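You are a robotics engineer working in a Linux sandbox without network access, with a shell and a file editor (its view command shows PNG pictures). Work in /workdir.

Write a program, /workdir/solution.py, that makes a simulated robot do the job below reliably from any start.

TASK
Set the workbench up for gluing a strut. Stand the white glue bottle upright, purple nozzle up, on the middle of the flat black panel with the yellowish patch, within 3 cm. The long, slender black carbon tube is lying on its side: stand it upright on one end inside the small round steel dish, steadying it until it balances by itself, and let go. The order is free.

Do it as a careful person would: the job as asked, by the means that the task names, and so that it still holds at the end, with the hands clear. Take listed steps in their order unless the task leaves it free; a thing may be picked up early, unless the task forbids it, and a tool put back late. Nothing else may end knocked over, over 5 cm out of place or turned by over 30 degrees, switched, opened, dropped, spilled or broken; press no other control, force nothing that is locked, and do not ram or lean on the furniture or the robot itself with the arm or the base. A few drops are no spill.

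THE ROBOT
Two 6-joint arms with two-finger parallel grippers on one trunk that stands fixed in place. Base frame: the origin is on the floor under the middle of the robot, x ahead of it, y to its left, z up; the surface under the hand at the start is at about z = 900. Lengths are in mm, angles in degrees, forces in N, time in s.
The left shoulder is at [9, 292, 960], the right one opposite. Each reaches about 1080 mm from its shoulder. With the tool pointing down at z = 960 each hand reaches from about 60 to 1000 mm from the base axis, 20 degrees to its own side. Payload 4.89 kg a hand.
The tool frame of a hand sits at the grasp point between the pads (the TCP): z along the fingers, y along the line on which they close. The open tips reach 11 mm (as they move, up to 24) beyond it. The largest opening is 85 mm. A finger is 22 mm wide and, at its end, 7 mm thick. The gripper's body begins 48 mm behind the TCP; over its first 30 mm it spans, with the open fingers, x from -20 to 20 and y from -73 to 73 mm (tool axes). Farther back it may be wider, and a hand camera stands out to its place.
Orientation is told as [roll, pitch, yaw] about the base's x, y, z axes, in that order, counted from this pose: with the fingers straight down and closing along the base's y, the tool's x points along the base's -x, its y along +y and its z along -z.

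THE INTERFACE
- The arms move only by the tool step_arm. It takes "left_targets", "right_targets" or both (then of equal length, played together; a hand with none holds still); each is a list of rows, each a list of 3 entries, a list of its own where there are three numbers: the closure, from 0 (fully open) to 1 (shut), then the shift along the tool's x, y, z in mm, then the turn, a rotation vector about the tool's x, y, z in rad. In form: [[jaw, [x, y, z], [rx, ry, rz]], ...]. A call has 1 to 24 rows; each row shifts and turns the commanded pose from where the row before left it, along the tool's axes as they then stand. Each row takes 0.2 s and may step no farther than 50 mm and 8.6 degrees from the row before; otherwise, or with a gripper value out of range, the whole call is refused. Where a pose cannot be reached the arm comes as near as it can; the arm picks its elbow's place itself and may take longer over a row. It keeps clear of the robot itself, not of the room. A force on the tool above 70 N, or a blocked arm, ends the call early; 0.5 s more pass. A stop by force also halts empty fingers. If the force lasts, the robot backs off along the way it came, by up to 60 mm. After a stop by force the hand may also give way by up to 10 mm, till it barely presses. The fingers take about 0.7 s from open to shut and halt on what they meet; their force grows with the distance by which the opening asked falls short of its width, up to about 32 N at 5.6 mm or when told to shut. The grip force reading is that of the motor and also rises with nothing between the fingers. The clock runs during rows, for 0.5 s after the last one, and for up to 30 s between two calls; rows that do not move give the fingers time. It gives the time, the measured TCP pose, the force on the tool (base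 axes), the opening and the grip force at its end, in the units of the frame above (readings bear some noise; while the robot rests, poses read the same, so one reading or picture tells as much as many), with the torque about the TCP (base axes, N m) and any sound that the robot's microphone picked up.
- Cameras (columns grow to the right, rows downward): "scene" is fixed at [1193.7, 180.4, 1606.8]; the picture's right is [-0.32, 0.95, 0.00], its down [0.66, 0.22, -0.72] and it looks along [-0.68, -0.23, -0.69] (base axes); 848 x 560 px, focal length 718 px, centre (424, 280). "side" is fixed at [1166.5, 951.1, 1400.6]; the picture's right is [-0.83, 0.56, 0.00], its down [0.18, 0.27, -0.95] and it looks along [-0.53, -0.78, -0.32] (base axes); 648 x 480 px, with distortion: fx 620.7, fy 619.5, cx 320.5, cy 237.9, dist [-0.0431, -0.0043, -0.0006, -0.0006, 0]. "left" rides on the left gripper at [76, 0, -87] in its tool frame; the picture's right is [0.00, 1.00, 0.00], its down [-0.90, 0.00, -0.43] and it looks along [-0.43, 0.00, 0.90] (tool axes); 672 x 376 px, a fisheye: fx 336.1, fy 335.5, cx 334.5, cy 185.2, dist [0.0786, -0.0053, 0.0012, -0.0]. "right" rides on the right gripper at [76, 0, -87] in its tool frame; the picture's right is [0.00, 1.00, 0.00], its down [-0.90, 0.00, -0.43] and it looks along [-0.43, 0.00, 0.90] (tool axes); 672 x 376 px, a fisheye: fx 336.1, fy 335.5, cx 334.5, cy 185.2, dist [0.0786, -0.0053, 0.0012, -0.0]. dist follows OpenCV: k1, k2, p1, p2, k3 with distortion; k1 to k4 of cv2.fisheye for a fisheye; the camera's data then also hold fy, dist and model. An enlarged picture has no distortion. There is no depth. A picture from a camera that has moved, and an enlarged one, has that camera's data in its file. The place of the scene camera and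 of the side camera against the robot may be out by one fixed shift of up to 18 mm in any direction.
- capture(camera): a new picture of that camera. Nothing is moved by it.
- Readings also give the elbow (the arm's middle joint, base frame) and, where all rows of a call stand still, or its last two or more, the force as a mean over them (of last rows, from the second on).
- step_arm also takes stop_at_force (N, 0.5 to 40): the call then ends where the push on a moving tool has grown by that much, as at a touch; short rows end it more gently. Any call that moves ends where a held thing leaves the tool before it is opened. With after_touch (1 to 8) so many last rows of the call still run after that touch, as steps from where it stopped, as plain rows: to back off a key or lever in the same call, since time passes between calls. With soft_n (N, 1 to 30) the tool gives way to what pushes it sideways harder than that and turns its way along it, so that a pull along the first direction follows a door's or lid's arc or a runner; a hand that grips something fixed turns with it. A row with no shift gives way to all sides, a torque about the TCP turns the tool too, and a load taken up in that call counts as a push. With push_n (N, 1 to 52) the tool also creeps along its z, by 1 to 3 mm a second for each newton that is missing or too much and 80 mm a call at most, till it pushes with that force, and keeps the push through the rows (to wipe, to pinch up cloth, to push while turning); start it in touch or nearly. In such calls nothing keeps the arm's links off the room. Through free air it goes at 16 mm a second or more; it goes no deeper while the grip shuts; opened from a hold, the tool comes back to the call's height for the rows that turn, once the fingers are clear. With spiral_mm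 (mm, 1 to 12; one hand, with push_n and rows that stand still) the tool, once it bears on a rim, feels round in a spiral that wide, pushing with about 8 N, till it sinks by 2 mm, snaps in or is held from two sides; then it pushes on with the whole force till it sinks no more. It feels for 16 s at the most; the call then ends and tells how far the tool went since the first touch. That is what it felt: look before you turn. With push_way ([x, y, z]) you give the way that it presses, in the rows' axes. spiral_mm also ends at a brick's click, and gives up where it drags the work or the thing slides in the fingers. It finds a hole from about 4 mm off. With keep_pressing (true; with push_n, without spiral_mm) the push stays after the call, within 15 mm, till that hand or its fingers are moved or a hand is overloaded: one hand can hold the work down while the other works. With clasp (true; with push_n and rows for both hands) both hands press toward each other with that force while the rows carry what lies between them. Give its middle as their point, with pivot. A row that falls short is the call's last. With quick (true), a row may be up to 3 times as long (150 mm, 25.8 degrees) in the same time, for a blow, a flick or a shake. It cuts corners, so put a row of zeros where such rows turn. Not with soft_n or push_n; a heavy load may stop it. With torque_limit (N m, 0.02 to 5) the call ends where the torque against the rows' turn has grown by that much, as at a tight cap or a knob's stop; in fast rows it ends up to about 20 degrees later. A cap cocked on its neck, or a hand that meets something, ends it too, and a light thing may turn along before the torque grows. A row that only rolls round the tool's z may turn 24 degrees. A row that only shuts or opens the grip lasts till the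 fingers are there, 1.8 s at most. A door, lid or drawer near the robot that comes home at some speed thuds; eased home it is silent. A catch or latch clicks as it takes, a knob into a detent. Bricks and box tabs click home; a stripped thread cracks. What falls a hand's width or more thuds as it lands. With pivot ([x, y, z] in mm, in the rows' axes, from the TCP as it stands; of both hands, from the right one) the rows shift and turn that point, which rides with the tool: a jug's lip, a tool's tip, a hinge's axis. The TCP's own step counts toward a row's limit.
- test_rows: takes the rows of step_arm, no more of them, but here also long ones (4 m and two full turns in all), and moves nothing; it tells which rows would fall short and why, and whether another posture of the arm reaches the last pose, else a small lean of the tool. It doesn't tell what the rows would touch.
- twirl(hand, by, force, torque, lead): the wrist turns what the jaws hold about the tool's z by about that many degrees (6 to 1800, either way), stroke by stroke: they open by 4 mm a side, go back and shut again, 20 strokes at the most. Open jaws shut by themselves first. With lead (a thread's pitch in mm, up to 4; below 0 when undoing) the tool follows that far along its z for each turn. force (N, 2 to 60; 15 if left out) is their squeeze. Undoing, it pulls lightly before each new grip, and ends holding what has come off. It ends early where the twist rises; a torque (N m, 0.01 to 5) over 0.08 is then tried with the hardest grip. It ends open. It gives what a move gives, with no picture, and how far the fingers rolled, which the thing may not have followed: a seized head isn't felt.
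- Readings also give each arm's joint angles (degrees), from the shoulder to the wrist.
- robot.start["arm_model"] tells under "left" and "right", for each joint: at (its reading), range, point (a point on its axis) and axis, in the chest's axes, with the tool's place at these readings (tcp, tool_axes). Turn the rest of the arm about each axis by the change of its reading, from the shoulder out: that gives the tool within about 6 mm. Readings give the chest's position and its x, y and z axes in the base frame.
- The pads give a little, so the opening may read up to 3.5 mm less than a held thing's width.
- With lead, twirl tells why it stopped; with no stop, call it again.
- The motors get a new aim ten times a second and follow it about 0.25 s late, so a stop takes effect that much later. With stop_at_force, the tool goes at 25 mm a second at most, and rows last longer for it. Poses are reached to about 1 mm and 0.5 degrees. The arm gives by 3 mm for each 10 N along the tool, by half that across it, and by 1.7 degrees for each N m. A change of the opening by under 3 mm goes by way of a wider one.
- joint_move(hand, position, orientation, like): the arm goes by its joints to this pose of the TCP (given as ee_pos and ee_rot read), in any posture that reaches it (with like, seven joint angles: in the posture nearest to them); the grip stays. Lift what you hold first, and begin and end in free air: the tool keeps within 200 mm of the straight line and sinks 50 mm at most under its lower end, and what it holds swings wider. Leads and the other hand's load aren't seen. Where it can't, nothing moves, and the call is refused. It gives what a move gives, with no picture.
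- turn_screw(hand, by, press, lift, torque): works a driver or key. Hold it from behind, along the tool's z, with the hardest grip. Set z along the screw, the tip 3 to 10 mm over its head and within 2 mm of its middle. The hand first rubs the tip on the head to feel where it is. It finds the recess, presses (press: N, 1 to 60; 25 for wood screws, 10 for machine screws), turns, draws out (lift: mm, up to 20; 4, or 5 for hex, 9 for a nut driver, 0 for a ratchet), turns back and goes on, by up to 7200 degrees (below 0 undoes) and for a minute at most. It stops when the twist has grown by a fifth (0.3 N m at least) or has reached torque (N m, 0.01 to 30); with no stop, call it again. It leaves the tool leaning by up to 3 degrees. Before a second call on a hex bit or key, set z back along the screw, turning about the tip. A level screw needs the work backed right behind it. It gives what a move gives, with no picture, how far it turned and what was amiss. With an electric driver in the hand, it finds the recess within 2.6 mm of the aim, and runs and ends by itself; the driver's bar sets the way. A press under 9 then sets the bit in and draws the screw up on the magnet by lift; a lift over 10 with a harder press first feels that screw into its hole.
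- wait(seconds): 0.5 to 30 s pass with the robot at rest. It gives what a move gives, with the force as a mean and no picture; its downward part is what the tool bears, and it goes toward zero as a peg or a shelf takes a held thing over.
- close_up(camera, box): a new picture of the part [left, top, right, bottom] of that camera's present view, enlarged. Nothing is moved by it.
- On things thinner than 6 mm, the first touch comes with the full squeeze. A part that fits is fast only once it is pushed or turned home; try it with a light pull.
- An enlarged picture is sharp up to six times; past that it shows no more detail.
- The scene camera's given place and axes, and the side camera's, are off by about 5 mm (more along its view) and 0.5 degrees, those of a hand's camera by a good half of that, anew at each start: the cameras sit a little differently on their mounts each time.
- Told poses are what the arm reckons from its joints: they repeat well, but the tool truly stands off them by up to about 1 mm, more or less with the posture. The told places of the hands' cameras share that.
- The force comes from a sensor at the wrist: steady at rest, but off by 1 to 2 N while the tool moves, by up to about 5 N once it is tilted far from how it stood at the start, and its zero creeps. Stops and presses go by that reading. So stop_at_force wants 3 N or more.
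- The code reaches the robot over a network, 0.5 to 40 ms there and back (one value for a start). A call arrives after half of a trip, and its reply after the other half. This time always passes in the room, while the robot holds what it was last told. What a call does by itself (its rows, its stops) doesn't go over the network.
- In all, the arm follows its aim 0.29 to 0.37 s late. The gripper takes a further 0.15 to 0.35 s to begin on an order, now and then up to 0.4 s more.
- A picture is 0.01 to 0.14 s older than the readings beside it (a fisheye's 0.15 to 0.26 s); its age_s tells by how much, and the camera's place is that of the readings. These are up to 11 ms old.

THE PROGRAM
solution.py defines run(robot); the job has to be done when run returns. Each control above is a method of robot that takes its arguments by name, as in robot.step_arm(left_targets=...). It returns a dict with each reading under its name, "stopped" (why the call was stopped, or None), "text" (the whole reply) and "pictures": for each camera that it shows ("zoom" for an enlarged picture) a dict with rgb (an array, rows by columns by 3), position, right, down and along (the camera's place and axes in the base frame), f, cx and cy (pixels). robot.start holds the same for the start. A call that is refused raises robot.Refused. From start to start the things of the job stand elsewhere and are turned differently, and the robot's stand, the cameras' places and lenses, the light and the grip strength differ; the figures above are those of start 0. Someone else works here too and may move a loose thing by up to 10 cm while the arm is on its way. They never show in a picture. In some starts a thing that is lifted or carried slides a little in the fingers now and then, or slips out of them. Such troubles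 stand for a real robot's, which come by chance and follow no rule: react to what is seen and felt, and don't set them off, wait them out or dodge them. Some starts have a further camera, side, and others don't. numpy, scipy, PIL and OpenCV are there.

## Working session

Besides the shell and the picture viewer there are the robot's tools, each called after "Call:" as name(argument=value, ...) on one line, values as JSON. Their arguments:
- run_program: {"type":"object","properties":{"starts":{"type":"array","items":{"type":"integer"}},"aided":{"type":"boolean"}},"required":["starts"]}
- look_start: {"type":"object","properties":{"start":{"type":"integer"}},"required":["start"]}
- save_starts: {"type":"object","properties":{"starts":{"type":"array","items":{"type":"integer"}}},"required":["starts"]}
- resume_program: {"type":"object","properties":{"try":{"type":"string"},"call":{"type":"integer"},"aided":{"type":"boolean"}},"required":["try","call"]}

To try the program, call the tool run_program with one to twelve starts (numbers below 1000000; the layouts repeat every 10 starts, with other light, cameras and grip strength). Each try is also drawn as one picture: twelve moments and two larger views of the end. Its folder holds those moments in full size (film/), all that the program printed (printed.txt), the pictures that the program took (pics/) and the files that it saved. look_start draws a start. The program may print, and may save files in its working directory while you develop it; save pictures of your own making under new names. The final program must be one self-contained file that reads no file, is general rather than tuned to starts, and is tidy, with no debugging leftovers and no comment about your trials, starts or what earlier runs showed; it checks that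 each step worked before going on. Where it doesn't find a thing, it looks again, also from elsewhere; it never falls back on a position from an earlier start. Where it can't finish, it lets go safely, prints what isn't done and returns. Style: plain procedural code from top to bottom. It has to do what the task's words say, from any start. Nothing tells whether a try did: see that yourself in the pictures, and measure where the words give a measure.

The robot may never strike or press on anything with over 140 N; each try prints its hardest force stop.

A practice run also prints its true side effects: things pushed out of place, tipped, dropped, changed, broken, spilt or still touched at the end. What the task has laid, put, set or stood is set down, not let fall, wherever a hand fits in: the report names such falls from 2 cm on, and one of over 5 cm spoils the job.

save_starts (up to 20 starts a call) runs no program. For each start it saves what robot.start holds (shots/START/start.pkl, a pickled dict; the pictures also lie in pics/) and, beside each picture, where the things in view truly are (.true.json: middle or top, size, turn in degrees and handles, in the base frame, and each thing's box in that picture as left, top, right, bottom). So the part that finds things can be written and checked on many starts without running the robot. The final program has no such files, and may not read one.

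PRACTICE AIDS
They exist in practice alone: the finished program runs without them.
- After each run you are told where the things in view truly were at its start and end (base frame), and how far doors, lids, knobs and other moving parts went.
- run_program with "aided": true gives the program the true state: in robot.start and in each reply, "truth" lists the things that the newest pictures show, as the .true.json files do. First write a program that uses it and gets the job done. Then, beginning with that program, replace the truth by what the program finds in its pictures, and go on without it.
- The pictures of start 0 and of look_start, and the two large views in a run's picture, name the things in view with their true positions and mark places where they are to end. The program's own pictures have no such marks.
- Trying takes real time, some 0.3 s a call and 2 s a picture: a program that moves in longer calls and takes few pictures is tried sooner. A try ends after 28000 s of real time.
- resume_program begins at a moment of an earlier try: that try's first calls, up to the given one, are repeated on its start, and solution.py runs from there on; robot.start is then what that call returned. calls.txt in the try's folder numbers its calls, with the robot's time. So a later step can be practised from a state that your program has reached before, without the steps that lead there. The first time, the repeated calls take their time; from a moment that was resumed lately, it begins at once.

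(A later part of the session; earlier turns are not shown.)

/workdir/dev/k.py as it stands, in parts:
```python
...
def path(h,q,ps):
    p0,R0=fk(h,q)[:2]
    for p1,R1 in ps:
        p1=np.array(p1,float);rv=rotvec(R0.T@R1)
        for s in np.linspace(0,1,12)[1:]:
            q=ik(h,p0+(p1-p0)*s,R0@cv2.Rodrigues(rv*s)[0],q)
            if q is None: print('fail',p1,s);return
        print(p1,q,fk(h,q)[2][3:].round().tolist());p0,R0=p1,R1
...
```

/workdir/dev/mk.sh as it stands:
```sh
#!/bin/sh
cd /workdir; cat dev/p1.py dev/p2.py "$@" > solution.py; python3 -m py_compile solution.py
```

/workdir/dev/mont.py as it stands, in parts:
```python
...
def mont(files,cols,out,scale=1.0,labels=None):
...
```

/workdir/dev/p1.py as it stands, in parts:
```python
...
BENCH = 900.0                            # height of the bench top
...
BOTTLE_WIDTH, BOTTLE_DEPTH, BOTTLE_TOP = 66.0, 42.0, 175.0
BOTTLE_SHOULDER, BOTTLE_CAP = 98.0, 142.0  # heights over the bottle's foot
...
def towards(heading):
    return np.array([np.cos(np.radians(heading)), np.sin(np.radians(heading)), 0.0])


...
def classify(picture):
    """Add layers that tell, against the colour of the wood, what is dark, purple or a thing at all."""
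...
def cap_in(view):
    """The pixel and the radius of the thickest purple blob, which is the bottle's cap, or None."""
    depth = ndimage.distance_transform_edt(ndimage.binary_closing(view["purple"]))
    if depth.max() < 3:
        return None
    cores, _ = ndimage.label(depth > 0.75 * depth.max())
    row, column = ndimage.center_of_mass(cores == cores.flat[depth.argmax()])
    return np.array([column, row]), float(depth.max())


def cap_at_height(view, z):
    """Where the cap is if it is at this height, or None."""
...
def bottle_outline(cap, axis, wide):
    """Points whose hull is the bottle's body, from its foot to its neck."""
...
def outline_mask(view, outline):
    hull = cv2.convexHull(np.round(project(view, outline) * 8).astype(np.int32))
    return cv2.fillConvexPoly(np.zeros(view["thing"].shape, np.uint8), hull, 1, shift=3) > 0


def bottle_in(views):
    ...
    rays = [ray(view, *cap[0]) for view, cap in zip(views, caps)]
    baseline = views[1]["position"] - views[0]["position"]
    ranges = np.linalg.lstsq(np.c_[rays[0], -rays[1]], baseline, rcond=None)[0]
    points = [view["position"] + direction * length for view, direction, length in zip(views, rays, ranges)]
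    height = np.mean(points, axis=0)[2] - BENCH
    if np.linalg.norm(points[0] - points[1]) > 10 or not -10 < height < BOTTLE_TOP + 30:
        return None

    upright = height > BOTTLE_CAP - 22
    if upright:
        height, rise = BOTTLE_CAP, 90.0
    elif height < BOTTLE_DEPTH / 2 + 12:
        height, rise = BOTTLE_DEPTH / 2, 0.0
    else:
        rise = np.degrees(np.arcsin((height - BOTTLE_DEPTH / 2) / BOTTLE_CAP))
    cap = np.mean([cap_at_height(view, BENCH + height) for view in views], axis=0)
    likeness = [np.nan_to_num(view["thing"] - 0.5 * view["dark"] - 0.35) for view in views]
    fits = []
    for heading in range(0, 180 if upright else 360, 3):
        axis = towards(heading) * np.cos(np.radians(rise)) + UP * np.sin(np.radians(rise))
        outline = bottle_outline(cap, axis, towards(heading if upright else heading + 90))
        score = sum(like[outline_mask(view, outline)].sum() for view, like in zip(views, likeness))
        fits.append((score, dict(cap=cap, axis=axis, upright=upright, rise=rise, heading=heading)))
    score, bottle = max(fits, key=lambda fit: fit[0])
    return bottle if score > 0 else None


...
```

```bash
cd /workdir && ls runs/010_start0 && cat runs/010_start0/log.txt | head -250
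```

```text
calls.txt
film
film.png
log.txt
pics
printed.txt
route0.png
route1.png
route2.png
solution.py
2.1  follow [left [[[497.4, 260.0, 1374.4] R[0, -8, 0]]]] -> True at [497.3, 260.6, 1374.9] w85.3 F[0.1, -0.5, 0.8] 
3.7  follow [right [[[497.4, -260.0, 1374.4] R[0, -8, 0]]]] -> True at [497.2, -259.7, 1374.3] w85.3 F[-0.8, 0.3, 0.0] 
3.7  cap_in  -> None
3.7  cap_in  -> [[257.5, 148.1] 9.85]
3.7  cap_in  -> [[257.5, 148.1] 9.85]
3.7  best_match  -> [0.88 [697.5, 265.0] 170]
3.7  best_match  -> [0.88 [737.5, -25.0] 0]
6.1  follow [right [[[564.0, -402.7, 1236.5] R[0, -14, 35]]]] -> True at [563.7, -402.9, 1235.9] w85.3 F[-0.5, 0.1, 0.3] 
8.5  follow [right [[[564.0, -331.0, 1236.5] R[0, -14, -35]]]] -> True at [564.6, -330.9, 1237.1] w85.3 F[-0.9, -0.1, -0.5] 
8.5   cap_in  -> [[331.0, 138.5] 14.87]
8.5   cap_in  -> [[334.6, 135.2] 15.00]
8.5   cap_in  -> [[331.0, 138.5] 14.87]
8.5   cap_in  -> [[334.6, 135.2] 15.00]
8.5  bottle_in  -> {cap:[617.2, -367.2, 1042.0] axis:[-0.0, 0.0, 1.0] upright:True rise:90.00 heading:174}
8.5   plan_carry  -> [right R[0, 0, -6] R[0, 0, -90] [12: [[617.2, -367.2] True] .. [[677.5, 95.0] True]]]
10.3   follow [right [[[617.2, -367.2, 1125.0] R[0, 0, -6]]]] -> True at [616.5, -366.6, 1125.0] w85.3 F[0.4, 0.0, 0.6] 
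10.3   cap_in  -> [[334.8, 182.7] 25.00]
11.4   follow [right [[[618.1, -367.0, 1105.0] R[0, 0, -6]]] 100] -> True at [617.8, -367.3, 1104.9] w85.3 F[0.0, 0.1, 0.7] 
14.2   follow [right [[[618.1, -367.0, 1050.0] R[0, 0, -6]]] 25] -> True at [618.1, -367.4, 1049.0] w85.3 F[-0.5, -0.8, 0.1] 
16.6   grip [right 1.00] -> 29.10 at [617.9, -367.1, 1049.2] w29.1 F[-0.2, 1.3, 0.7] 
16.6   cap_in  -> [[331.5, 262.8] 40.31]
17.9   follow [right [[[617.9, -367.1, 1068.0] R[0, 0, -6]]] 40] -> True at [617.9, -367.3, 1068.0] w29.1 F[-0.4, -0.2, -3.5] 
17.9    cap_in  -> [[331.7, 262.3] 40.71]
17.9   has_slid [[[331.5, 262.8] 40.31]] -> False
24.8   follow [right [[[617.2, -367.2, 1068.0] R[0, 0, -90]]] 25] -> True at [618.0, -367.5, 1069.4] w29.1 F[-1.0, -0.8, -0.1] 
24.8    cap_in  -> [[331.6, 232.8] 33.53]
24.8   has_slid [[[331.5, 262.8] 40.31]] -> True
25.9    follow [right [[[618.0, -367.5, 1040.0] R[-1, 0, -90]]] 10] -> False at [617.8, -367.8, 1069.3] w29.1 F[-0.4, -0.9, -2.5] stopped in row 2 (right hand): the force on the tool changed by as much as 
26.9    follow [right [[[618.0, -367.5, 1040.0] R[-1, 0, -90]]] 10] -> False at [617.8, -367.8, 1069.3] w29.1 F[-1.3, -0.4, -2.9] stopped in row 2 (right hand): the force on the tool changed by as much as 
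26.9   touch_down [right 29.40 10] -> True at [617.8, -367.8, 1069.3] w29.1 F[-1.3, -0.4, -2.9] stopped in row 2 (right hand): the force on the tool changed by as much as 
28.3   grip [right 0.00] -> 85.30 at [618.0, -367.8, 1069.6] w85.3 F[-1.3, -0.6, 0.0] 
29.5   follow [right [[[618.0, -367.8, 1125.0] R[0, 0, -90]]] 100 None] -> True at [618.1, -367.6, 1125.2] w85.3 F[-0.1, 0.4, 0.2] 
29.5  carry_bottle  -> None
32.5  follow [right [[[497.4, -260.0, 1374.4] R[0, -8, 0]]]] -> True at [497.4, -259.0, 1373.3] w85.3 F[0.0, -0.8, -0.6] 
32.5  cap_in  -> None
32.5  cap_in  -> [[255.8, 146.3] 9.90]
32.5  cap_in  -> [[255.8, 146.3] 9.90]
32.5  best_match  -> [0.89 [697.5, 267.5] 170]
32.5  best_match  -> [0.88 [737.5, -22.5] 0]
34.8  follow [right [[[562.9, -404.0, 1236.5] R[0, -14, 35]]]] -> True at [562.4, -404.1, 1236.6] w85.3 F[-0.3, 0.2, 0.3] 
37.3  follow [right [[[562.9, -332.4, 1236.5] R[0, -14, -35]]]] -> True at [562.6, -332.5, 1236.6] w85.3 F[0.1, -0.5, -0.6] 
37.3   cap_in  -> [[329.0, 138.4] 15.00]
37.3   cap_in  -> [[336.6, 137.7] 15.03]
37.3   cap_in  -> [[329.0, 138.4] 15.00]
37.3   cap_in  -> [[336.6, 137.7] 15.03]
37.3  bottle_in  -> {cap:[616.5, -369.1, 1042.0] axis:[0.0, 0.0, 1.0] upright:True rise:90.00 heading:87}
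37.3   plan_carry  -> [right R[0, 0, 87] R[0, 0, 90] [12: [[616.5, -369.1] True] .. [[680.0, 97.5] True]]]
41.5   follow [right [[[616.5, -369.1, 1125.0] R[0, 0, 87]]]] -> True at [617.4, -368.8, 1125.0] w85.3 F[0.1, -0.2, 0.3] 
41.5   cap_in  -> [[329.3, 188.6] 17.49]
42.5   follow [right [[[620.1, -362.2, 1105.0] R[0, 0, 87]]] 100] -> True at [619.7, -362.6, 1104.8] w85.3 F[0.1, 0.1, 0.0] 
45.4   follow [right [[[620.1, -362.2, 1050.0] R[0, 0, 87]]] 25] -> True at [620.2, -362.5, 1050.0] w85.3 F[-0.5, -0.7, -0.1] 
47.0   grip [right 1.00] -> 29.10 at [619.9, -362.5, 1050.2] w29.1 F[-0.5, 0.0, 0.4] 
47.0   cap_in  -> [[330.6, 269.0] 24.76]
48.3   follow [right [[[619.9, -362.5, 1068.0] R[0, 0, 87]]] 40] -> True at [619.8, -362.7, 1067.4] w29.1 F[-0.2, 0.0, -3.1] 
48.3    cap_in  -> [[330.8, 269.1] 24.76]
48.3   has_slid [[[330.6, 269.0] 24.76]] -> False
49.3   follow [right [[[616.5, -369.1, 1068.0] R[0, 0, 90]]] 25] -> True at [616.7, -368.9, 1068.1] w29.1 F[-0.4, -0.1, -2.8] 
49.3    cap_in  -> [[330.4, 268.8] 24.76]
49.3   has_slid [[[330.6, 269.0] 24.76]] -> False
52.4   follow [right [[[660.0, -327.5, 1068.0] R[0, 0, 90]]] 25] -> True at [659.1, -326.7, 1067.9] w29.1 F[-0.5, -0.5, -3.1] 
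52.4    cap_in  -> [[329.7, 268.8] 24.76]
52.4   has_slid [[[330.6, 269.0] 24.76]] -> False
55.1   follow [right [[[685.0, -285.0, 1068.0] R[0, 0, 90]]] 25] -> True at [685.8, -284.4, 1067.6] w29.1 F[-0.3, -0.3, -3.4] 
55.1    cap_in  -> [[330.3, 269.0] 24.76]
55.1   has_slid [[[330.6, 269.0] 24.76]] -> False
57.6   follow [right [[[685.0, -242.5, 1068.0] R[0, 0, 90]]] 25] -> True at [684.8, -242.3, 1068.7] w29.1 F[0.2, -0.2, -3.1] 
57.6    cap_in  -> [[329.7, 268.9] 24.76]
57.6   has_slid [[[330.6, 269.0] 24.76]] -> False
57.6    best_match  -> [0.76 [737.5, -22.5] 0]
57.6   dish_has_moved  -> False
60.1   follow [right [[[685.0, -200.0, 1068.0] R[0, 0, 90]]] 25] -> True at [684.5, -200.3, 1068.2] w29.1 F[-0.6, -0.3, -3.1] 
60.1    cap_in  -> [[329.1, 269.4] 24.76]
60.1   has_slid [[[330.6, 269.0] 24.76]] -> False
60.1    best_match  -> [0.76 [737.5, -22.5] 0]
60.1   dish_has_moved  -> False
62.6   follow [right [[[685.0, -157.5, 1068.0] R[0, 0, 90]]] 25] -> True at [685.1, -157.3, 1068.1] w29.1 F[0.0, 0.3, -3.0] 
62.6    cap_in  -> [[329.8, 269.5] 24.76]
62.6   has_slid [[[330.6, 269.0] 24.76]] -> False
62.6    best_match  -> [0.76 [737.5, -22.5] 0]
62.6   dish_has_moved  -> False
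65.3   follow [right [[[665.0, -115.0, 1068.0] R[0, 0, 90]]] 25] -> True at [665.1, -114.9, 1068.2] w29.1 F[-0.1, -0.2, -2.9] 
65.3    cap_in  -> [[329.8, 268.9] 24.76]
65.3   has_slid [[[330.6, 269.0] 24.76]] -> False
65.3    best_match  -> [0.77 [737.5, -22.5] 0]
65.3   dish_has_moved  -> False
67.8   follow [right [[[652.5, -72.5, 1068.0] R[0, 0, 90]]] 25] -> True at [652.5, -73.0, 1068.0] w29.1 F[0.2, 0.3, -2.7] 
67.8    cap_in  -> [[330.0, 268.7] 24.76]
67.8   has_slid [[[330.6, 269.0] 24.76]] -> False
67.8    best_match  -> [0.70 [737.5, -22.5] 0]
67.8   dish_has_moved  -> False
70.3   follow [right [[[650.0, -30.0, 1068.0] R[0, 0, 90]]] 25] -> True at [649.8, -29.9, 1067.2] w29.1 F[0.3, -0.4, -3.0] 
70.3    cap_in  -> [[335.1, 265.9] 24.76]
70.3   has_slid [[[330.6, 269.0] 24.76]] -> False
70.3    best_match  -> [0.58 [740.0, -22.5] 0]
70.3   dish_has_moved  -> False
72.8   follow [right [[[650.0, 12.5, 1068.0] R[0, 0, 90]]] 25] -> True at [649.5, 12.8, 1068.8] w29.1 F[-0.7, -1.1, -1.8] 
72.8    cap_in  -> [[330.1, 268.6] 24.76]
72.8   has_slid [[[330.6, 269.0] 24.76]] -> False
72.8    best_match  -> [0.38 [740.0, -22.5] 0]
72.8   dish_has_moved  -> False
75.4   follow [right [[[657.5, 55.0, 1068.0] R[0, 0, 90]]] 25] -> True at [657.2, 54.9, 1067.4] w29.1 F[0.1, -0.1, -3.0] 
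75.4    cap_in  -> [[329.9, 269.2] 24.76]
75.4   has_slid [[[330.6, 269.0] 24.76]] -> False
75.4    best_match  -> [0.47 [842.5, -270.0] 0]
75.4   dish_has_moved  -> False
78.1   follow [right [[[680.0, 97.5, 1068.0] R[0, 0, 90]]] 25] -> True at [680.1, 98.0, 1067.8] w29.1 F[-0.4, 0.1, -3.8] 
78.1    cap_in  -> [[336.2, 265.4] 26.25]
78.1   has_slid [[[330.6, 269.0] 24.76]] -> False
78.1    best_match  -> [0.47 [737.5, -22.5] 0]
78.1   dish_has_moved  -> False
81.0    follow [right [[[680.1, 98.0, 1040.0] R[0, 0, 90]]] 10] -> False at [680.2, 97.7, 1050.2] w29.1 F[-0.7, 0.2, -2.2] stopped in row 11 (right hand): the force on the tool changed by as much as
82.1    follow [right [[[680.1, 98.0, 1040.0] R[0, 0, 90]]] 10] -> False at [680.2, 97.7, 1050.2] w29.1 F[-0.6, 0.1, -2.1] stopped in row 3 (right hand): the force on the tool changed by as much as 
82.1   touch_down [right 27.80 10] -> True at [680.2, 97.7, 1050.2] w29.1 F[-0.6, 0.1, -2.1] stopped in row 3 (right hand): the force on the tool changed by as much as 
83.5   grip [right 0.00] -> 85.30 at [680.2, 97.7, 1050.5] w85.3 F[-0.2, 0.1, 0.1] 
84.9   follow [right [[[680.2, 97.7, 1125.0] R[0, 0, 90]]] 100 None] -> True at [680.7, 98.3, 1124.5] w85.3 F[-0.5, 0.0, -0.1] 
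84.9  carry_bottle  -> None
88.0  follow [right [[[497.4, -260.0, 1374.4] R[0, -8, 0]]]] -> True at [499.5, -260.6, 1376.4] w85.3 F[-0.1, 0.3, -0.4] 
88.0  cap_in  -> [[220.6, 185.5] 9.22]
88.0  cap_in  -> [[545.7, 183.1] 8.25]
88.0  cap_in  -> [[220.6, 185.5] 9.22]
88.0  best_match  -> [0.71 [697.5, 265.0] 175]
88.0  best_match  -> [0.80 [737.5, -27.5] 0]
90.6  follow [left [[[625.4, 54.0, 1236.5] R[0, -14, 35]]]] -> True at [625.4, 53.9, 1236.4] w85.3 F[0.2, -0.6, 1.1] 
93.0  follow [left [[[625.4, 125.7, 1236.5] R[0, -14, -35]]]] -> True at [625.4, 125.9, 1236.8] w85.3 F[-0.2, -0.4, 1.0] 
93.0   cap_in  -> [[332.6, 139.5] 14.76]
93.0   cap_in  -> [[334.4, 136.8] 15.23]
93.0   cap_in  -> [[332.6, 139.5] 14.76]
93.0   cap_in  -> [[334.4, 136.8] 15.23]
93.0  bottle_in  -> {cap:[679.1, 91.3, 1042.0] axis:[0.0, 0.0, 1.0] upright:True rise:90.00 heading:87}
93.0   plan_carry  -> [left R[0, 0, 87] R[0, 0, 90] [5: [[679.1, 91.3] True] .. [[697.5, 265.0] True]]]
97.3   follow [left [[[679.1, 91.3, 1125.0] R[0, 0, 87]]]] -> True at [678.7, 90.3, 1124.5] w85.3 F[-0.1, -0.1, 0.6] 
97.3   cap_in  -> [[325.2, 182.7] 19.24]
98.3   follow [left [[[683.5, 93.6, 1105.0] R[0, 0, 87]]] 100] -> True at [683.7, 94.5, 1105.4] w85.3 F[0.4, 0.1, 0.6] 
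101.3   follow [left [[[683.5, 93.6, 1050.0] R[0, 0, 87]]] 25] -> True at [683.3, 93.3, 1049.9] w85.3 F[0.4, -0.4, 1.0] 
103.2   grip [left 1.00] -> 29.60 at [683.2, 93.2, 1050.0] w29.6 F[0.3, 0.0, 0.7] 
103.2   cap_in  -> [[331.7, 260.2] 40.61]
104.4   follow [left [[[683.2, 93.2, 1068.0] R[0, 0, 87]]] 40] -> True at [683.4, 93.3, 1067.8] w29.6 F[-0.1, -1.3, -2.1] 
104.4    cap_in  -> [[331.8, 259.8] 40.11]
104.4   has_slid [[[331.7, 260.2] 40.61]] -> False
105.5   follow [left [[[679.1, 91.3, 1068.0] R[0, 0, 90]]] 25] -> True at [679.1, 91.0, 1068.0] w29.6 F[0.3, -0.4, -1.5] 
105.5    cap_in  -> [[331.8, 260.1] 40.26]
105.5   has_slid [[[331.7, 260.2] 40.61]] -> False
105.5    best_match  -> [0.73 [737.5, -25.0] 0]
105.5   dish_has_moved  -> False
108.0   follow [left [[[670.0, 135.0, 1068.0] R[0, 0, 90]]] 25] -> True at [670.0, 135.1, 1068.1] w29.6 F[0.2, -0.3, -2.2] 
108.0    cap_in  -> [[331.7, 260.2] 40.16]
108.0   has_slid [[[331.7, 260.2] 40.61]] -> False
108.0    best_match  -> [0.73 [737.5, -25.0] 0]
108.0   dish_has_moved  -> False
110.6   follow [left [[[682.5, 177.5, 1068.0] R[0, 0, 90]]] 25] -> True at [682.5, 177.4, 1068.0] w29.6 F[0.5, -0.6, -1.5] 
110.6    cap_in  -> [[331.6, 259.6] 40.26]
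110.6   has_slid [[[331.7, 260.2] 40.61]] -> False
110.6    best_match  -> [0.74 [737.5, -25.0] 0]
110.6   dish_has_moved  -> False
113.3   follow [left [[[697.5, 220.0, 1068.0] R[0, 0, 90]]] 25] -> True at [697.3, 220.2, 1067.6] w29.6 F[-0.6, -0.9, -2.0] 
113.3    cap_in  -> [[331.8, 259.9] 40.26]
113.3   has_slid [[[331.7, 260.2] 40.61]] -> False
115.8   follow [left [[[697.5, 265.0, 1068.0] R[0, 0, 90]]] 25] -> True at [697.8, 265.8, 1067.4] w29.6 F[-0.1, -0.1, -1.5] 
115.8    cap_in  -> [[331.7, 259.8] 40.26]
115.8   has_slid [[[331.7, 260.2] 40.61]] -> False
118.1    follow [left [[[697.8, 265.8, 1040.0] R[0, 0, 90]]] 10] -> False at [697.8, 265.7, 1054.1] w29.6 F[0.0, -0.2, -1.5] stopped in row 9 (left hand): the force on the tool changed by as much as w
119.2    follow [left [[[697.8, 265.8, 1040.0] R[0, 0, 90]]] 10] -> False at [697.8, 265.7, 1054.1] w29.6 F[-0.4, -0.1, -1.3] stopped in row 3 (left hand): the force on the tool changed by as much as w
119.2   touch_down [left 27.40 10] -> True at [697.8, 265.7, 1054.1] w29.6 F[-0.4, -0.1, -1.3] stopped in row 3 (left hand): the force on the tool changed by as much as w
120.8   grip [left 0.00] -> 84.80 at [697.9, 265.7, 1054.2] w84.8 F[-0.3, -0.5, 1.7] 
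122.2   follow [left [[[697.9, 265.7, 1125.0] R[0, 0, 90]]] 100 None] -> True at [697.2, 265.7, 1125.0] w84.8 F[0.9, -0.4, 0.5] 
122.2  carry_bottle  -> None
125.3  follow [left [[[497.4, 260.0, 1374.4] R[0, -8, 0]]]] -> True at [497.9, 260.3, 1374.7] w84.8 F[0.6, -0.1, 0.3] 
125.3  cap_in  -> [[335.2, 194.4] 8.06]
125.3  cap_in  -> [[620.4, 194.6] 7.00]
125.3  cap_in  -> [[335.2, 194.4] 8.06]
125.3  best_match  -> [0.80 [697.5, 267.5] 170]
125.3  best_match  -> [0.86 [737.5, -22.5] 0]
127.7  follow [left [[[641.6, 225.2, 1236.5] R[0, -14, 35]]]] -> True at [642.0, 225.7, 1235.8] w84.8 F[0.7, -0.5, 0.4] 
130.2  follow [left [[[641.6, 296.9, 1236.5] R[0, -14, -35]]]] -> True at [641.3, 296.8, 1237.6] w84.8 F[-0.2, -1.2, 1.1] 
130.2   cap_in  -> [[334.3, 139.0] 15.52]
130.2   cap_in  -> [[336.5, 135.5] 15.52]
130.2   cap_in  -> [[334.3, 139.0] 15.52]
130.2   cap_in  -> [[336.5, 135.5] 15.52]
130.2  bottle_in  -> {cap:[695.1, 263.2, 1042.0] axis:[0.0, 0.0, 1.0] upright:True rise:90.00 heading:90}
130.2 place_bottle  -> True
132.2  follow [left [[[497.4, 260.0, 1374.4] R[0, -8, 0]]]] -> True at [498.5, 260.2, 1374.8] w84.8 F[0.4, -0.6, -0.2] 
132.2  best_match  -> [0.94 [597.5, -52.5] 90]
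132.2  best_match  -> [0.89 [602.5, -50.0] 90]
132.2  best_match  -> [0.86 [737.5, -22.5] 0]
135.7   follow [right [[[497.7, -52.5, 1208.8] R[0, -10, 0]]]] -> True at [498.0, -52.1, 1208.8] w85.3 F[0.1, -0.3, 0.3] 
137.2   follow [right [[[615.8, -52.5, 1181.3] R[0, 11, 0]]]] -> True at [615.2, -52.4, 1182.3] w85.3 F[-0.8, 0.2, -0.4] 
137.2   fit_tube  -> [[599.4, -252.5, 912.7], [600.2, 147.5, 917.6]]
137.2  inspect_lying_tube  -> [[599.4, -250.5, 911.0], [600.2, 149.5, 911.0]]
137.2  plan_raising  -> [right [[599.4, -250.5, 911.0], [600.2, 149.5, 911.0]] 45]
140.3   follow [right [[[599.8, -50.5, 1064.0] R[0, 0, 90]]]] -> True at [600.2, -51.5, 1063.7] w85.3 F[0.5, 0.8, 0.4] 
140.3   fit_tube  -> [[603.1, -250.5, 911.0], [605.2, 149.4, 911.0]]
141.8   grip [right 0.40] -> 51.20 at [600.3, -51.4, 1063.6] w51.2 F[0.4, 0.0, 0.0] 
143.2   follow [right [[[604.2, -41.5, 1024.0] R[0, 0, 90]] [[604.2, -41.5, 966.0] R[0, 0, 90]]] 150] -> True at [604.2, -41.1, 966.5] w51.2 F[0.5, -0.2, 0.0] 
145.2   follow [right [[[604.2, -41.5, 932.0] R[0, 0, 90]]] 25] -> True at [604.6, -42.0, 931.7] w51.2 F[0.3, -0.2, 0.7] 
147.8    follow [right [[[604.6, -42.0, 914.0] R[0, 0, 89]]] 7] -> False at [604.5, -41.9, 920.3] w51.2 F[0.1, -0.6, 1.1] stopped in row 10 (right hand): the force on the tool changed by as much as
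148.9    follow [right [[[604.6, -42.0, 914.0] R[0, 0, 89]]] 7] -> False at [604.6, -41.9, 920.3] w51.2 F[0.8, 0.4, 0.8] stopped in row 3 (right hand): the force on the tool changed by as much as 
148.9   touch_down [right 17.70 7] -> True at [604.6, -41.9, 920.3] w51.2 F[0.8, 0.4, 0.8] stopped in row 3 (right hand): the force on the tool changed by as much as 
149.7   follow [right [[[604.6, -41.9, 924.3] R[0, 0, 89]]] 100 None] -> True at [604.3, -41.9, 924.4] w51.2 F[-0.3, -0.4, -0.5] 
151.1   grip [right 1.00] -> 22.10 at [604.3, -41.9, 924.6] w22.1 F[-0.5, 0.4, -0.4] 
158.7   follow [right [10: [[604.2, -41.5, 980.0] R[0, 0, 90]] .. [[595.0, -50.7, 1167.0] R[45, -90, 0]]] 75] -> True at [595.0, -51.6, 1167.0] w22.1 F[-1.2, -1.3, -0.5] 
158.7  pick_up_tube  -> [11: [[604.3, -41.9, 924.6] R[0, 0, 89]] .. [[595.0, -50.7, 1167.0] R[45, -90, 0]]]
161.1   follow [right [[[728.3, -32.4, 1167.0] R[141, -90, -96]]] 75] -> True at [727.8, -32.4, 1166.5] w21.6 F[-1.4, -0.8, -0.9] 
164.0    follow [left [[[700.7, 184.5, 1294.2] R[0, -31, -80]]]] -> True at [700.1, 184.7, 1294.4] w84.8 F[0.2, -1.3, 1.8] 
166.5    follow [left [[[530.2, 14.0, 1294.2] R[0, -31, -10]]]] -> True at [530.1, 13.3, 1293.4] w84.8 F[1.1, -1.1, 0.7] 
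166.5    fit_tube  -> [[736.3, -21.8, 966.5], [732.8, -22.7, 1366.5]]
166.5    best_match  -> [0.91 [737.5, -20.0] 0]
166.5   inspect_upright_tube  -> [[[736.3, -21.8, 966.5], [732.8, -22.7, 1366.5]] [737.5, -20.0, 907.0]] tilt 0.51 off 2.2
167.6   follow [right [[[727.5, -32.9, 1167.0] R[156, -90, -110]] [[728.7, -31.1, 1167.0] R[156, -90, -110]]] 60] -> True at [729.3, -30.7, 1167.5] w21.6 F[-1.9, -1.4, -1.1] 
170.7   follow [right [[[729.3, -30.7, 1121.0] R[158, -90, -112]]] 20 4] -> True at [728.9, -30.9, 1120.8] w21.6 F[-1.2, -1.2, -0.6] 
172.9    follow [right [[[728.9, -30.9, 1095.0] R[161, -90, -116]]] 5] -> False at [728.5, -30.9, 1114.8] w21.6 F[-1.1, -0.6, 0.9] stopped in row 9 (right hand): the force on the tool changed by as much as 
174.0    follow [right [[[728.9, -30.9, 1095.0] R[161, -90, -116]]] 5] -> False at [729.0, -30.7, 1114.8] w21.6 F[-1.5, -0.7, 0.8] stopped in row 3 (right hand): the force on the tool changed by as much as 
174.0   touch_down [right 25.84 5] -> True at [729.0, -30.7, 1114.8] w21.6 F[-1.5, -0.7, 0.8] stopped in row 3 (right hand): the force on the tool changed by as much as 
176.5    follow [left [[[701.1, 187.0, 1294.2] R[0, -31, -80]]]] -> True at [701.1, 187.1, 1294.4] w84.8 F[-0.1, -1.0, 0.9] 
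178.9    follow [left [[[530.6, 16.6, 1294.2] R[0, -31, -10]]]] -> True at [531.0, 16.8, 1294.1] w84.8 F[0.8, -1.3, 0.6] 
178.9    fit_tube  -> [[736.9, -19.6, 914.6], [734.9, -22.1, 1314.6]]
178.9    best_match  -> [0.88 [737.5, -20.0] 0]
178.9   inspect_upright_tube  -> [[[736.9, -19.6, 914.6], [734.9, -22.1, 1314.6]] [737.5, -20.0, 907.0]] tilt 0.46 off 0.7
178.9  seat_tube  -> [[736.9, -19.6, 914.6], [734.9, -22.1, 1314.6]]
182.2  grip [right 0.67] -> 28.30 at [728.9, -30.7, 1114.8] w28.3 F[-1.1, -0.3, 0.0] 
184.6  grip [right 0.45] -> 46.30 at [728.9, -30.7, 1114.8] w46.3 F[-1.1, -0.8, -0.4] 
186.5  grip [right 0.00] -> 85.30 at [728.9, -30.7, 1114.8] w85.3 F[-1.0, -1.1, 0.0] 
189.1  follow [right [[[651.7, -109.0, 1114.5] R[155, -90, -110]]] 60 None] -> True at [651.3, -108.1, 1114.9] w85.3 F[0.0, -0.3, -0.9] 
192.3  follow [right [[[497.4, -260.0, 1374.4] R[0, -8, 0]]]] -> True at [496.8, -259.2, 1374.9] w85.3 F[-0.1, 0.8, 0.0] 
194.7   follow [left [[[700.4, 187.4, 1294.2] R[0, -31, -80]]]] -> True at [700.0, 186.8, 1294.2] w84.8 F[-1.3, -0.9, 1.3] 
197.2   follow [left [[[529.9, 16.9, 1294.2] R[0, -31, -10]]]] -> True at [529.9, 18.2, 1295.0] w84.8 F[0.5, -0.7, 0.8] 
197.2   fit_tube  -> [[737.6, -21.1, 914.6], [735.7, -20.6, 1314.6]]
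197.2   best_match  -> [0.84 [735.0, -20.0] 0]
197.2  inspect_upright_tube  -> [[[737.6, -21.1, 914.6], [735.7, -20.6, 1314.6]] [735.0, -20.0, 907.0]] tilt 0.28 off 2.8
197.2 stand_tube  -> True
199.3  follow [left [[[497.4, 260.0, 1374.4] R[0, -8, 0]]]] -> True at [497.5, 259.5, 1373.9] w84.8 F[0.0, -1.3, 0.7] 
199.3  cap_in  -> [[339.2, 194.2] 9.00]
199.3  cap_in  -> [[621.9, 193.9] 7.21]
199.3  cap_in  -> [[339.2, 194.2] 9.00]
199.3  best_match  -> [0.76 [697.5, 267.5] 175]
199.3 bottle_is_on_panel  -> True
```

```bash
cd /workdir && ls runs/010_start0/pics | head -80 && cat dev/mont.py && grep -n "capture" runs/010_start0/calls.txt | head -30
```

```text
000_left.json
000_left.png
000_right.json
000_right.png
000_scene.json
000_scene.png
000_side.json
000_side.png
003_left.json
003_left.png
004_right.json
004_right.png
007_right.json
007_right.png
009_right.json
009_right.png
011_right.json
011_right.png
017_right.json
017_right.png
019_right.json
019_right.png
023_right.json
023_right.png
030_left.json
030_left.png
031_right.json
031_right.png
034_right.json
034_right.png
036_right.json
036_right.png
039_right.json
039_right.png
044_right.json
044_right.png
046_right.json
046_right.png
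048_right.json
048_right.png
051_right.json
051_right.png
053_right.json
053_right.png
056_right.json
056_right.png
057_left.json
057_left.png
059_right.json
059_right.png
060_left.json
060_left.png
063_right.json
063_right.png
064_left.json
064_left.png
066_right.json
066_right.png
067_left.json
067_left.png
070_right.json
070_right.png
071_left.json
071_left.png
073_right.json
073_right.png
074_left.json
074_left.png
077_right.json
077_right.png
078_left.json
078_left.png
080_right.json
080_right.png
081_left.json
081_left.png
084_right.json
084_right.png
085_left.json
085_left.png
import sys,cv2,numpy as np
def mont(files,cols,out,scale=1.0,labels=None):
    ims=[cv2.imread(f) if isinstance(f,str) else f for f in files]
    ims=[cv2.resize(i,None,fx=scale,fy=scale,interpolation=cv2.INTER_AREA if scale<1 else cv2.INTER_CUBIC) for i in ims]
    h=max(i.shape[0] for i in ims);w=max(i.shape[1] for i in ims)
    rows=(len(ims)+cols-1)//cols
    M=np.zeros((rows*h,cols*w,3),np.uint8)
    for k,i in enumerate(ims):
        M[k//cols*h:k//cols*h+i.shape[0],k%cols*w:k%cols*w+i.shape[1]]=i
        t=labels[k] if labels else (files[k] if isinstance(files[k],str) else str(k))
        cv2.putText(M,str(t)[-40:],(k%cols*w+4,k//cols*h+16),0,0.5,(0,255,0),1)
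    cv2.imwrite(out,M)
if __name__=='__main__':
    mont(sys.argv[4:],int(sys.argv[2]),sys.argv[1],float(sys.argv[3]))
3:3 3.7 s capture
4:4 3.8 s capture
6:6 6.1 s capture
8:8 8.5 s capture
10:10 10.3 s capture
14:14 16.6 s capture
16:16 17.9 s capture
19:19 24.8 s capture
25:25 32.5 s capture
26:26 32.6 s capture
28:28 34.8 s capture
30:30 37.3 s capture
32:32 41.5 s capture
36:36 47.0 s capture
38:38 48.3 s capture
40:40 49.3 s capture
42:42 52.4 s capture
44:44 55.1 s capture
46:46 57.6 s capture
47:47 57.6 s capture
49:49 60.1 s capture
50:50 60.1 s capture
52:52 62.6 s capture
53:53 62.6 s capture
55:55 65.3 s capture
56:56 65.4 s capture
58:58 67.8 s capture
59:59 67.9 s capture
61:61 70.3 s capture
62:62 70.4 s capture
```

View /workdir/runs/010_start0/film.png

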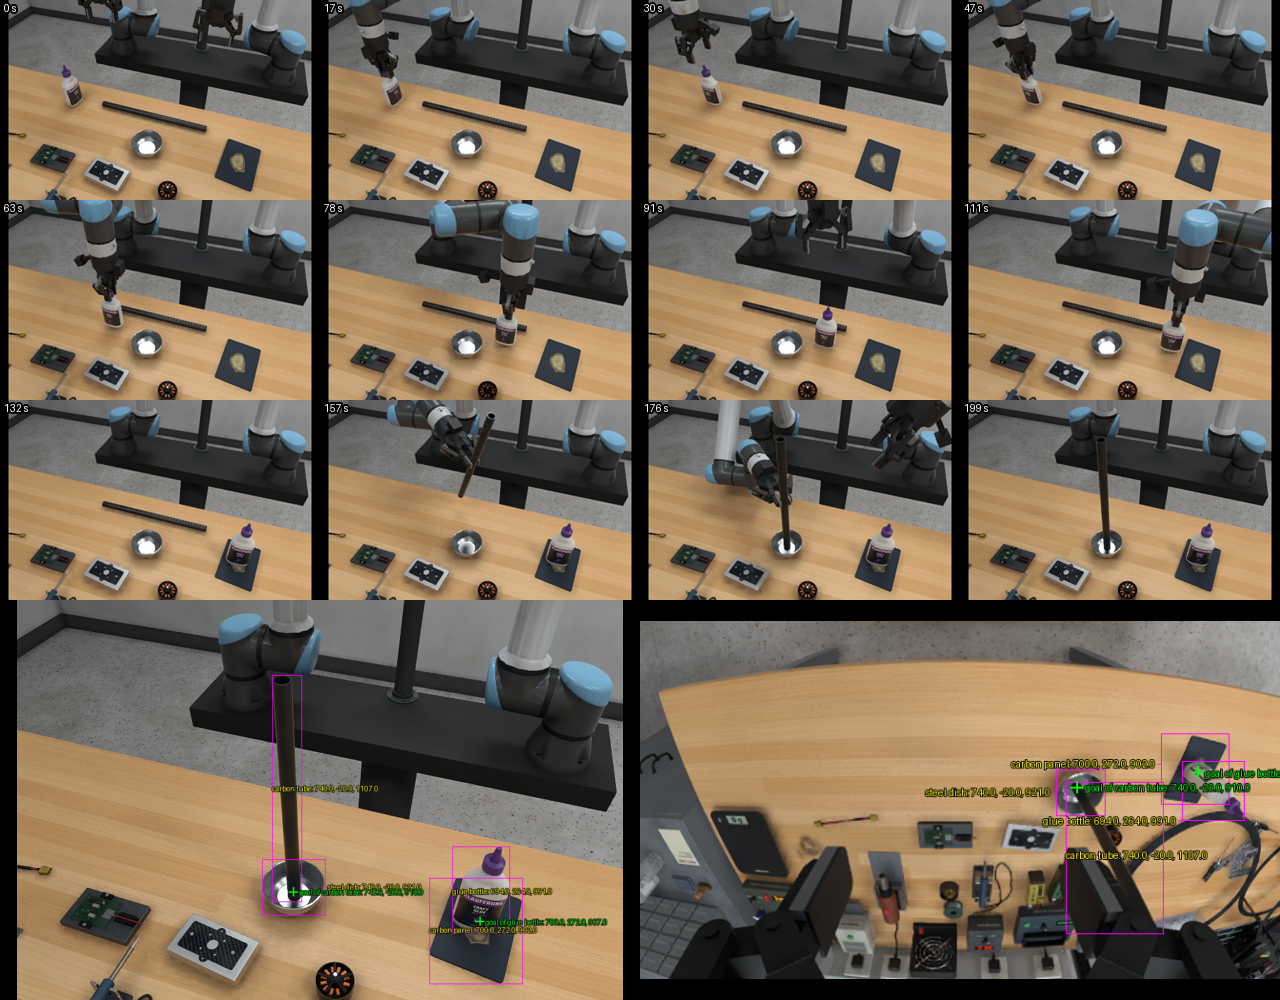

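```bash
cd /workdir && cat dev/vis0.py | head -30; cat > /tmp/a.py <<'E'
import sys,json,cv2,numpy as np
sys.path.insert(0,'dev')
from p1 import *
from mont import mont
def load(p):
    d=json.load(open(p+'.json'));d=d.get('camera',d) if isinstance(d.get('camera',None),dict) else d
    v={k:(np.array(x) if isinstance(x,list) else x) for k,x in d.items()}
    v['rgb']=cv2.imread(p+'.png')[:,:,::-1].copy();return v
print(open('runs/010_start0/pics/011_right.json').read())
E
python3 /tmp/a.py; python3 dev/mont.py /tmp/m.png 2 1 runs/010_start0/pics/{011,017,023,039,044,046}_right.png
```

```text
import numpy as np, cv2, json, pickle, glob
def load(f):
    d=json.load(open(f.replace('.png','.json')))
    d={k:(np.array(v) if isinstance(v,list) else v) for k,v in d.items()}
    d['rgb']=cv2.imread(f)[:,:,::-1].copy();return d
def project(pic,P):
    d=np.asarray(P,float)-pic['position']
    x,y,z=d@pic['right'],d@pic['down'],d@pic['along']
    r=np.hypot(x,y)+1e-9;k=pic.get('dist')
    if pic.get('model')=='fisheye':
        t=np.arctan2(r,z);s=t*(1+k[0]*t**2+k[1]*t**4+k[2]*t**6+k[3]*t**8)/r
    else:
        s=1/np.maximum(z,1e-3)
        if k is not None:
            q=np.minimum((r*s)**2,1.5);s=s*(1+k[0]*q+k[1]*q*q)
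    return np.stack([pic['cx']+pic['f']*x*s,pic['cy']+pic.get('fy',pic['f'])*y*s],-1)
def ortho(pic,z,x0=350,x1=1000,y0=-750,y1=750,s=2):
    X,Y=np.meshgrid(np.arange(x0,x1,s),np.arange(y0,y1,s),indexing='ij')
    uv=project(pic,np.stack([X,Y,np.full(X.shape,z)],-1)).astype(np.float32)
    return cv2.remap(pic['rgb'],uv[...,0],uv[...,1],cv2.INTER_LINEAR)
{"position": [540.5, -358.0, 1211.8], "right": [0.1086, 0.9941, -0.0038], "down": [0.9002, -0.0967, 0.4246], "along": [0.4217, -0.0495, -0.9054], "f": 336.1, "cx": 334.5, "cy": 185.2, "fy": 335.5, "dist": [0.0786, -0.0053, 0.0012, -0.0], "model": "fisheye", "age_s": 0.184}
```

View /tmp/m.png

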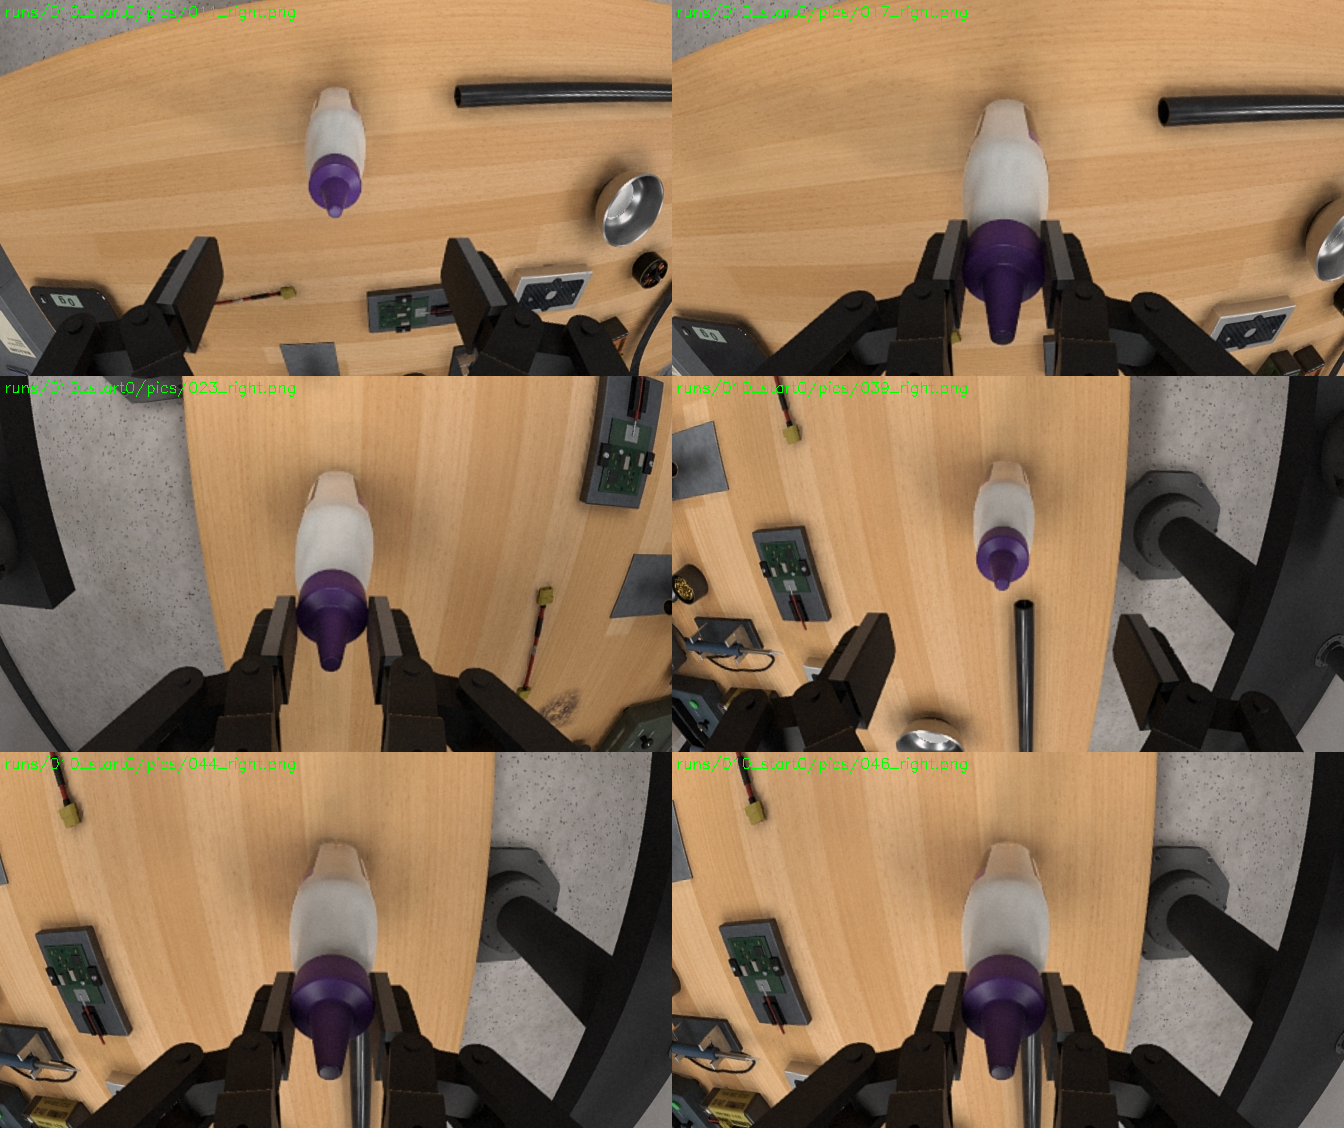

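```bash
cd /workdir && cat > /tmp/a.py <<'E'
import sys,json,cv2,numpy as np,glob
sys.path.insert(0,'dev')
from p1 import *
from mont import mont
from vis0 import load
ims=[]
for n in ['011_right','017_right','039_right','044_right','084_right','007_right']:
    v=classify(load(f'runs/010_start0/pics/{n}.png'))
    c=cap_in(v);u,w=int(c[0][0]),int(c[0][1])
    im=v['rgb'][:,:,::-1].copy();m=(v['purple']*255).astype(np.uint8)
    sl=np.s_[max(0,w-80):w+100,u-80:u+80]
    ims+= [im[sl],cv2.cvtColor(m,cv2.COLOR_GRAY2BGR)[sl]]
mont(ims,6,'/tmp/m.png',1.3)
E
python3 /tmp/a.py
```

```text
(no output)
```

View /tmp/m.png

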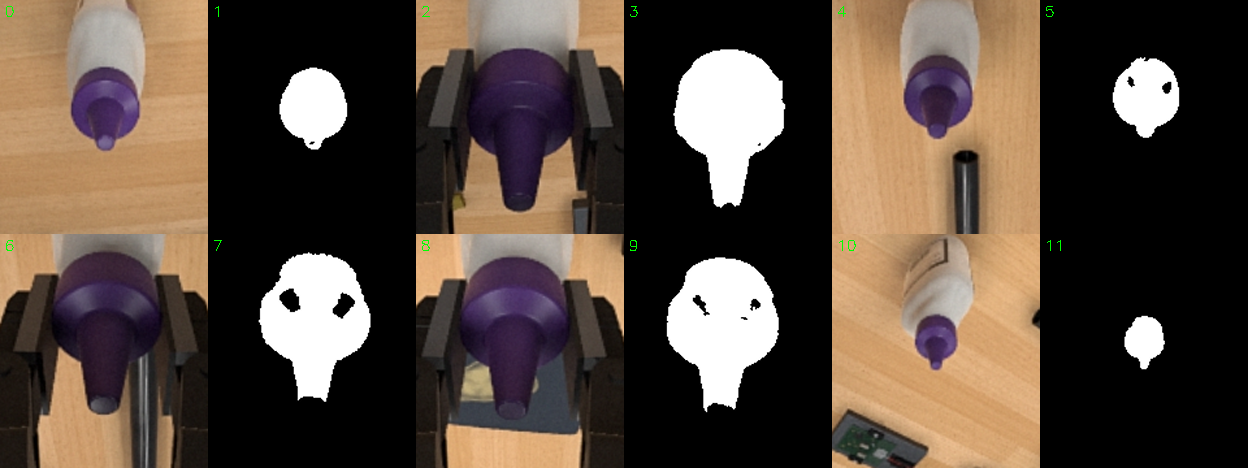

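```bash
cd /workdir && cat dev/tv.py; ls runs
```

```text
import sys,pickle,glob,time
exec(open('dev/p1.py').read())
np.set_printoptions(precision=1,suppress=True,linewidth=200)
_bm=best_match;sc=[]
def best_match(*a):
    r=_bm(*a);sc.append(round(r[0],2));return r
for f in sorted(glob.glob('runs/008*/data.pkl')):
    d=pickle.load(open(f,'rb'));TT={t['name']:t for k in d for t in k[3] if 'centre' in t};T={n:np.array(t['centre']) for n,t in TT.items()}
    t0=time.time();sc.clear()
    V=lambda tag:[classify(k[2]) for k in d if k[0]==tag and k[1]!='scene']
    s=V('survey');p=panel_in(s);di=dish_in(s);d2=dish_in(V('dish'));tu=lying_tube_in(s);b=bottle_in(V('bottle'))
    tv=V('tube');e=fit_tube_ends(tv,fit_tube(tv,tu,25))
    e=e[np.argsort(e[:,1])]-T['carbon tube']-[[0,-200,0],[0,200,0]]
    print(f[14:16],'P',(p[0]-T['carbon panel'])[:2],'D',(di-T['steel dish'])[:2],(d2-T['steel dish'])[:2],'T',e.ravel(),'B',b['cap']-T['glue bottle']-[0,0,55],wrap(b['heading']-TT['glue bottle']['yaw'],180),sc,round(time.time()-t0,1))
002_start0
003_start0
004_start1
005_start0
005_start1
005_start2
005_start3
005_start4
005_start5
006_start0
006_start1
006_start5
006_start8
007_start0
007_start1
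007_start2
007_start5
008_start20
008_start21
008_start22
008_start23
008_start24
008_start25
008_start26
008_start27
008_start28
008_start29
010_start0
```

```bash
cd /workdir && python3 dev/tv.py 2>/dev/null | sed 's/.*B/B/' && python3 - <<'E'
import re
s=open('dev/p1.py').read()
s=s.replace('''    depth = ndimage.distance_transform_edt(ndimage.binary_closing(view["purple"]))
    if depth.max() < 3:
        return None
''','''    purple = ndimage.binary_closing(view["purple"], np.ones((3, 3)), iterations=2)
    depth = ndimage.distance_transform_edt(ndimage.binary_fill_holes(purple))
    if depth.max() < 3:
        return None
''')
s=s.replace('''    upright = height > BOTTLE_CAP - 22
    if upright:
        height, rise = BOTTLE_CAP, 90.0
    elif height < BOTTLE_DEPTH / 2 + 12:
        height, rise = BOTTLE_DEPTH / 2, 0.0
    else:
        rise = np.degrees(np.arcsin((height - BOTTLE_DEPTH / 2) / BOTTLE_CAP))
    cap = np.mean([cap_at_height(view, BENCH + height) for view in views], axis=0)
''','''    upright = height > BOTTLE_CAP - 22
    if upright:
        height, rise = BOTTLE_CAP, 90.0
    elif height < BOTTLE_DEPTH / 2 + 12:
        height, rise = BOTTLE_DEPTH / 2, 0.0
    else:
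        rise = np.degrees(np.arcsin((height - BOTTLE_DEPTH / 2) / BOTTLE_CAP))
    caps = [cap_at_height(view, BENCH + height) for view in views]
''')
s=s.replace('''        outline = bottle_outline(cap, axis, towards(heading if upright else heading + 90))
        score = sum(like[outline_mask(view, outline)].sum() for view, like in zip(views, likeness))
        fits.append((score, dict(cap=cap, axis=axis, upright=upright, rise=rise, heading=heading)))
''','''        wide = towards(heading if upright else heading + 90)
        score = sum(like[outline_mask(view, bottle_outline(cap, axis, wide))].sum()
                    for view, like, cap in zip(views, likeness, caps))
        fits.append((score, dict(cap=np.mean(caps, axis=0), axis=axis, upright=upright, rise=rise, heading=heading)))
''')
open('dev/p1.py','w').write(s)
E
echo; python3 dev/tv.py 2>/dev/null | sed 's/.*B/B/'
```

```text
B [ 0.5 -0.2  0. ] 2.0 [0.86, 0.85, 0.88, 0.95, 0.91] 2.3
B [-3.   0.6  0. ] 0.0 [0.87, 0.81, 0.84, 0.92, 0.94] 2.2
B [-2.3  3.6  0. ] 1.0 [0.89, 0.85, 0.78, 0.92, 0.89] 2.5
B [0.8 0.8 0. ] -15.0 [0.92, 0.85, 0.87, 0.95, 0.94] 2.2
B [-0.9  0.7  0. ] 3.0 [0.89, 0.86, 0.85, 0.92, 0.93] 2.1
B [ 0.4 -0.3  0. ] -2.0 [0.81, 0.84, 0.86, 0.93, 0.89] 2.1
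B [1.3 1.4 0. ] 1.0 [0.86, 0.85, 0.82, 0.91, 0.96] 2.2
B [-1.6  0.1  0. ] 1.0 [0.85, 0.85, 0.8, 0.9, 0.89] 2.1
B [-0.7  1.7  0. ] 5.0 [0.91, 0.87, 0.82, 0.92, 0.9] 2.1
B [-0.5  2.1  0. ] -14.0 [0.88, 0.84, 0.85, 0.92, 0.87] 2.0

B [ 0.6 -0.2  0. ] 2.0 [0.86, 0.85, 0.88, 0.95, 0.91] 2.2
B [-3.   0.6  0. ] 3.0 [0.87, 0.81, 0.84, 0.92, 0.94] 2.2
B [-2.3  3.7  0. ] -2.0 [0.89, 0.85, 0.78, 0.92, 0.89] 2.5
B [0.9 0.8 0. ] -3.0 [0.92, 0.85, 0.87, 0.95, 0.94] 2.7
B [-0.8  0.7  0. ] 0.0 [0.89, 0.86, 0.85, 0.92, 0.93] 3.0
B [ 0.4 -0.3  0. ] -2.0 [0.81, 0.84, 0.86, 0.93, 0.89] 3.0
B [1.3 1.4 0. ] 1.0 [0.86, 0.85, 0.82, 0.91, 0.96] 2.8
B [-1.4  0.1  0. ] -2.0 [0.85, 0.85, 0.8, 0.9, 0.89] 2.4
B [-0.5  1.7  0. ] 5.0 [0.91, 0.87, 0.82, 0.92, 0.9] 2.9
B [-0.5  2.   0. ] -11.0 [0.88, 0.84, 0.85, 0.92, 0.87] 2.8
```

```bash
cd /workdir && dev/mk.sh dev/trace.py
```

```text
(no output)
```

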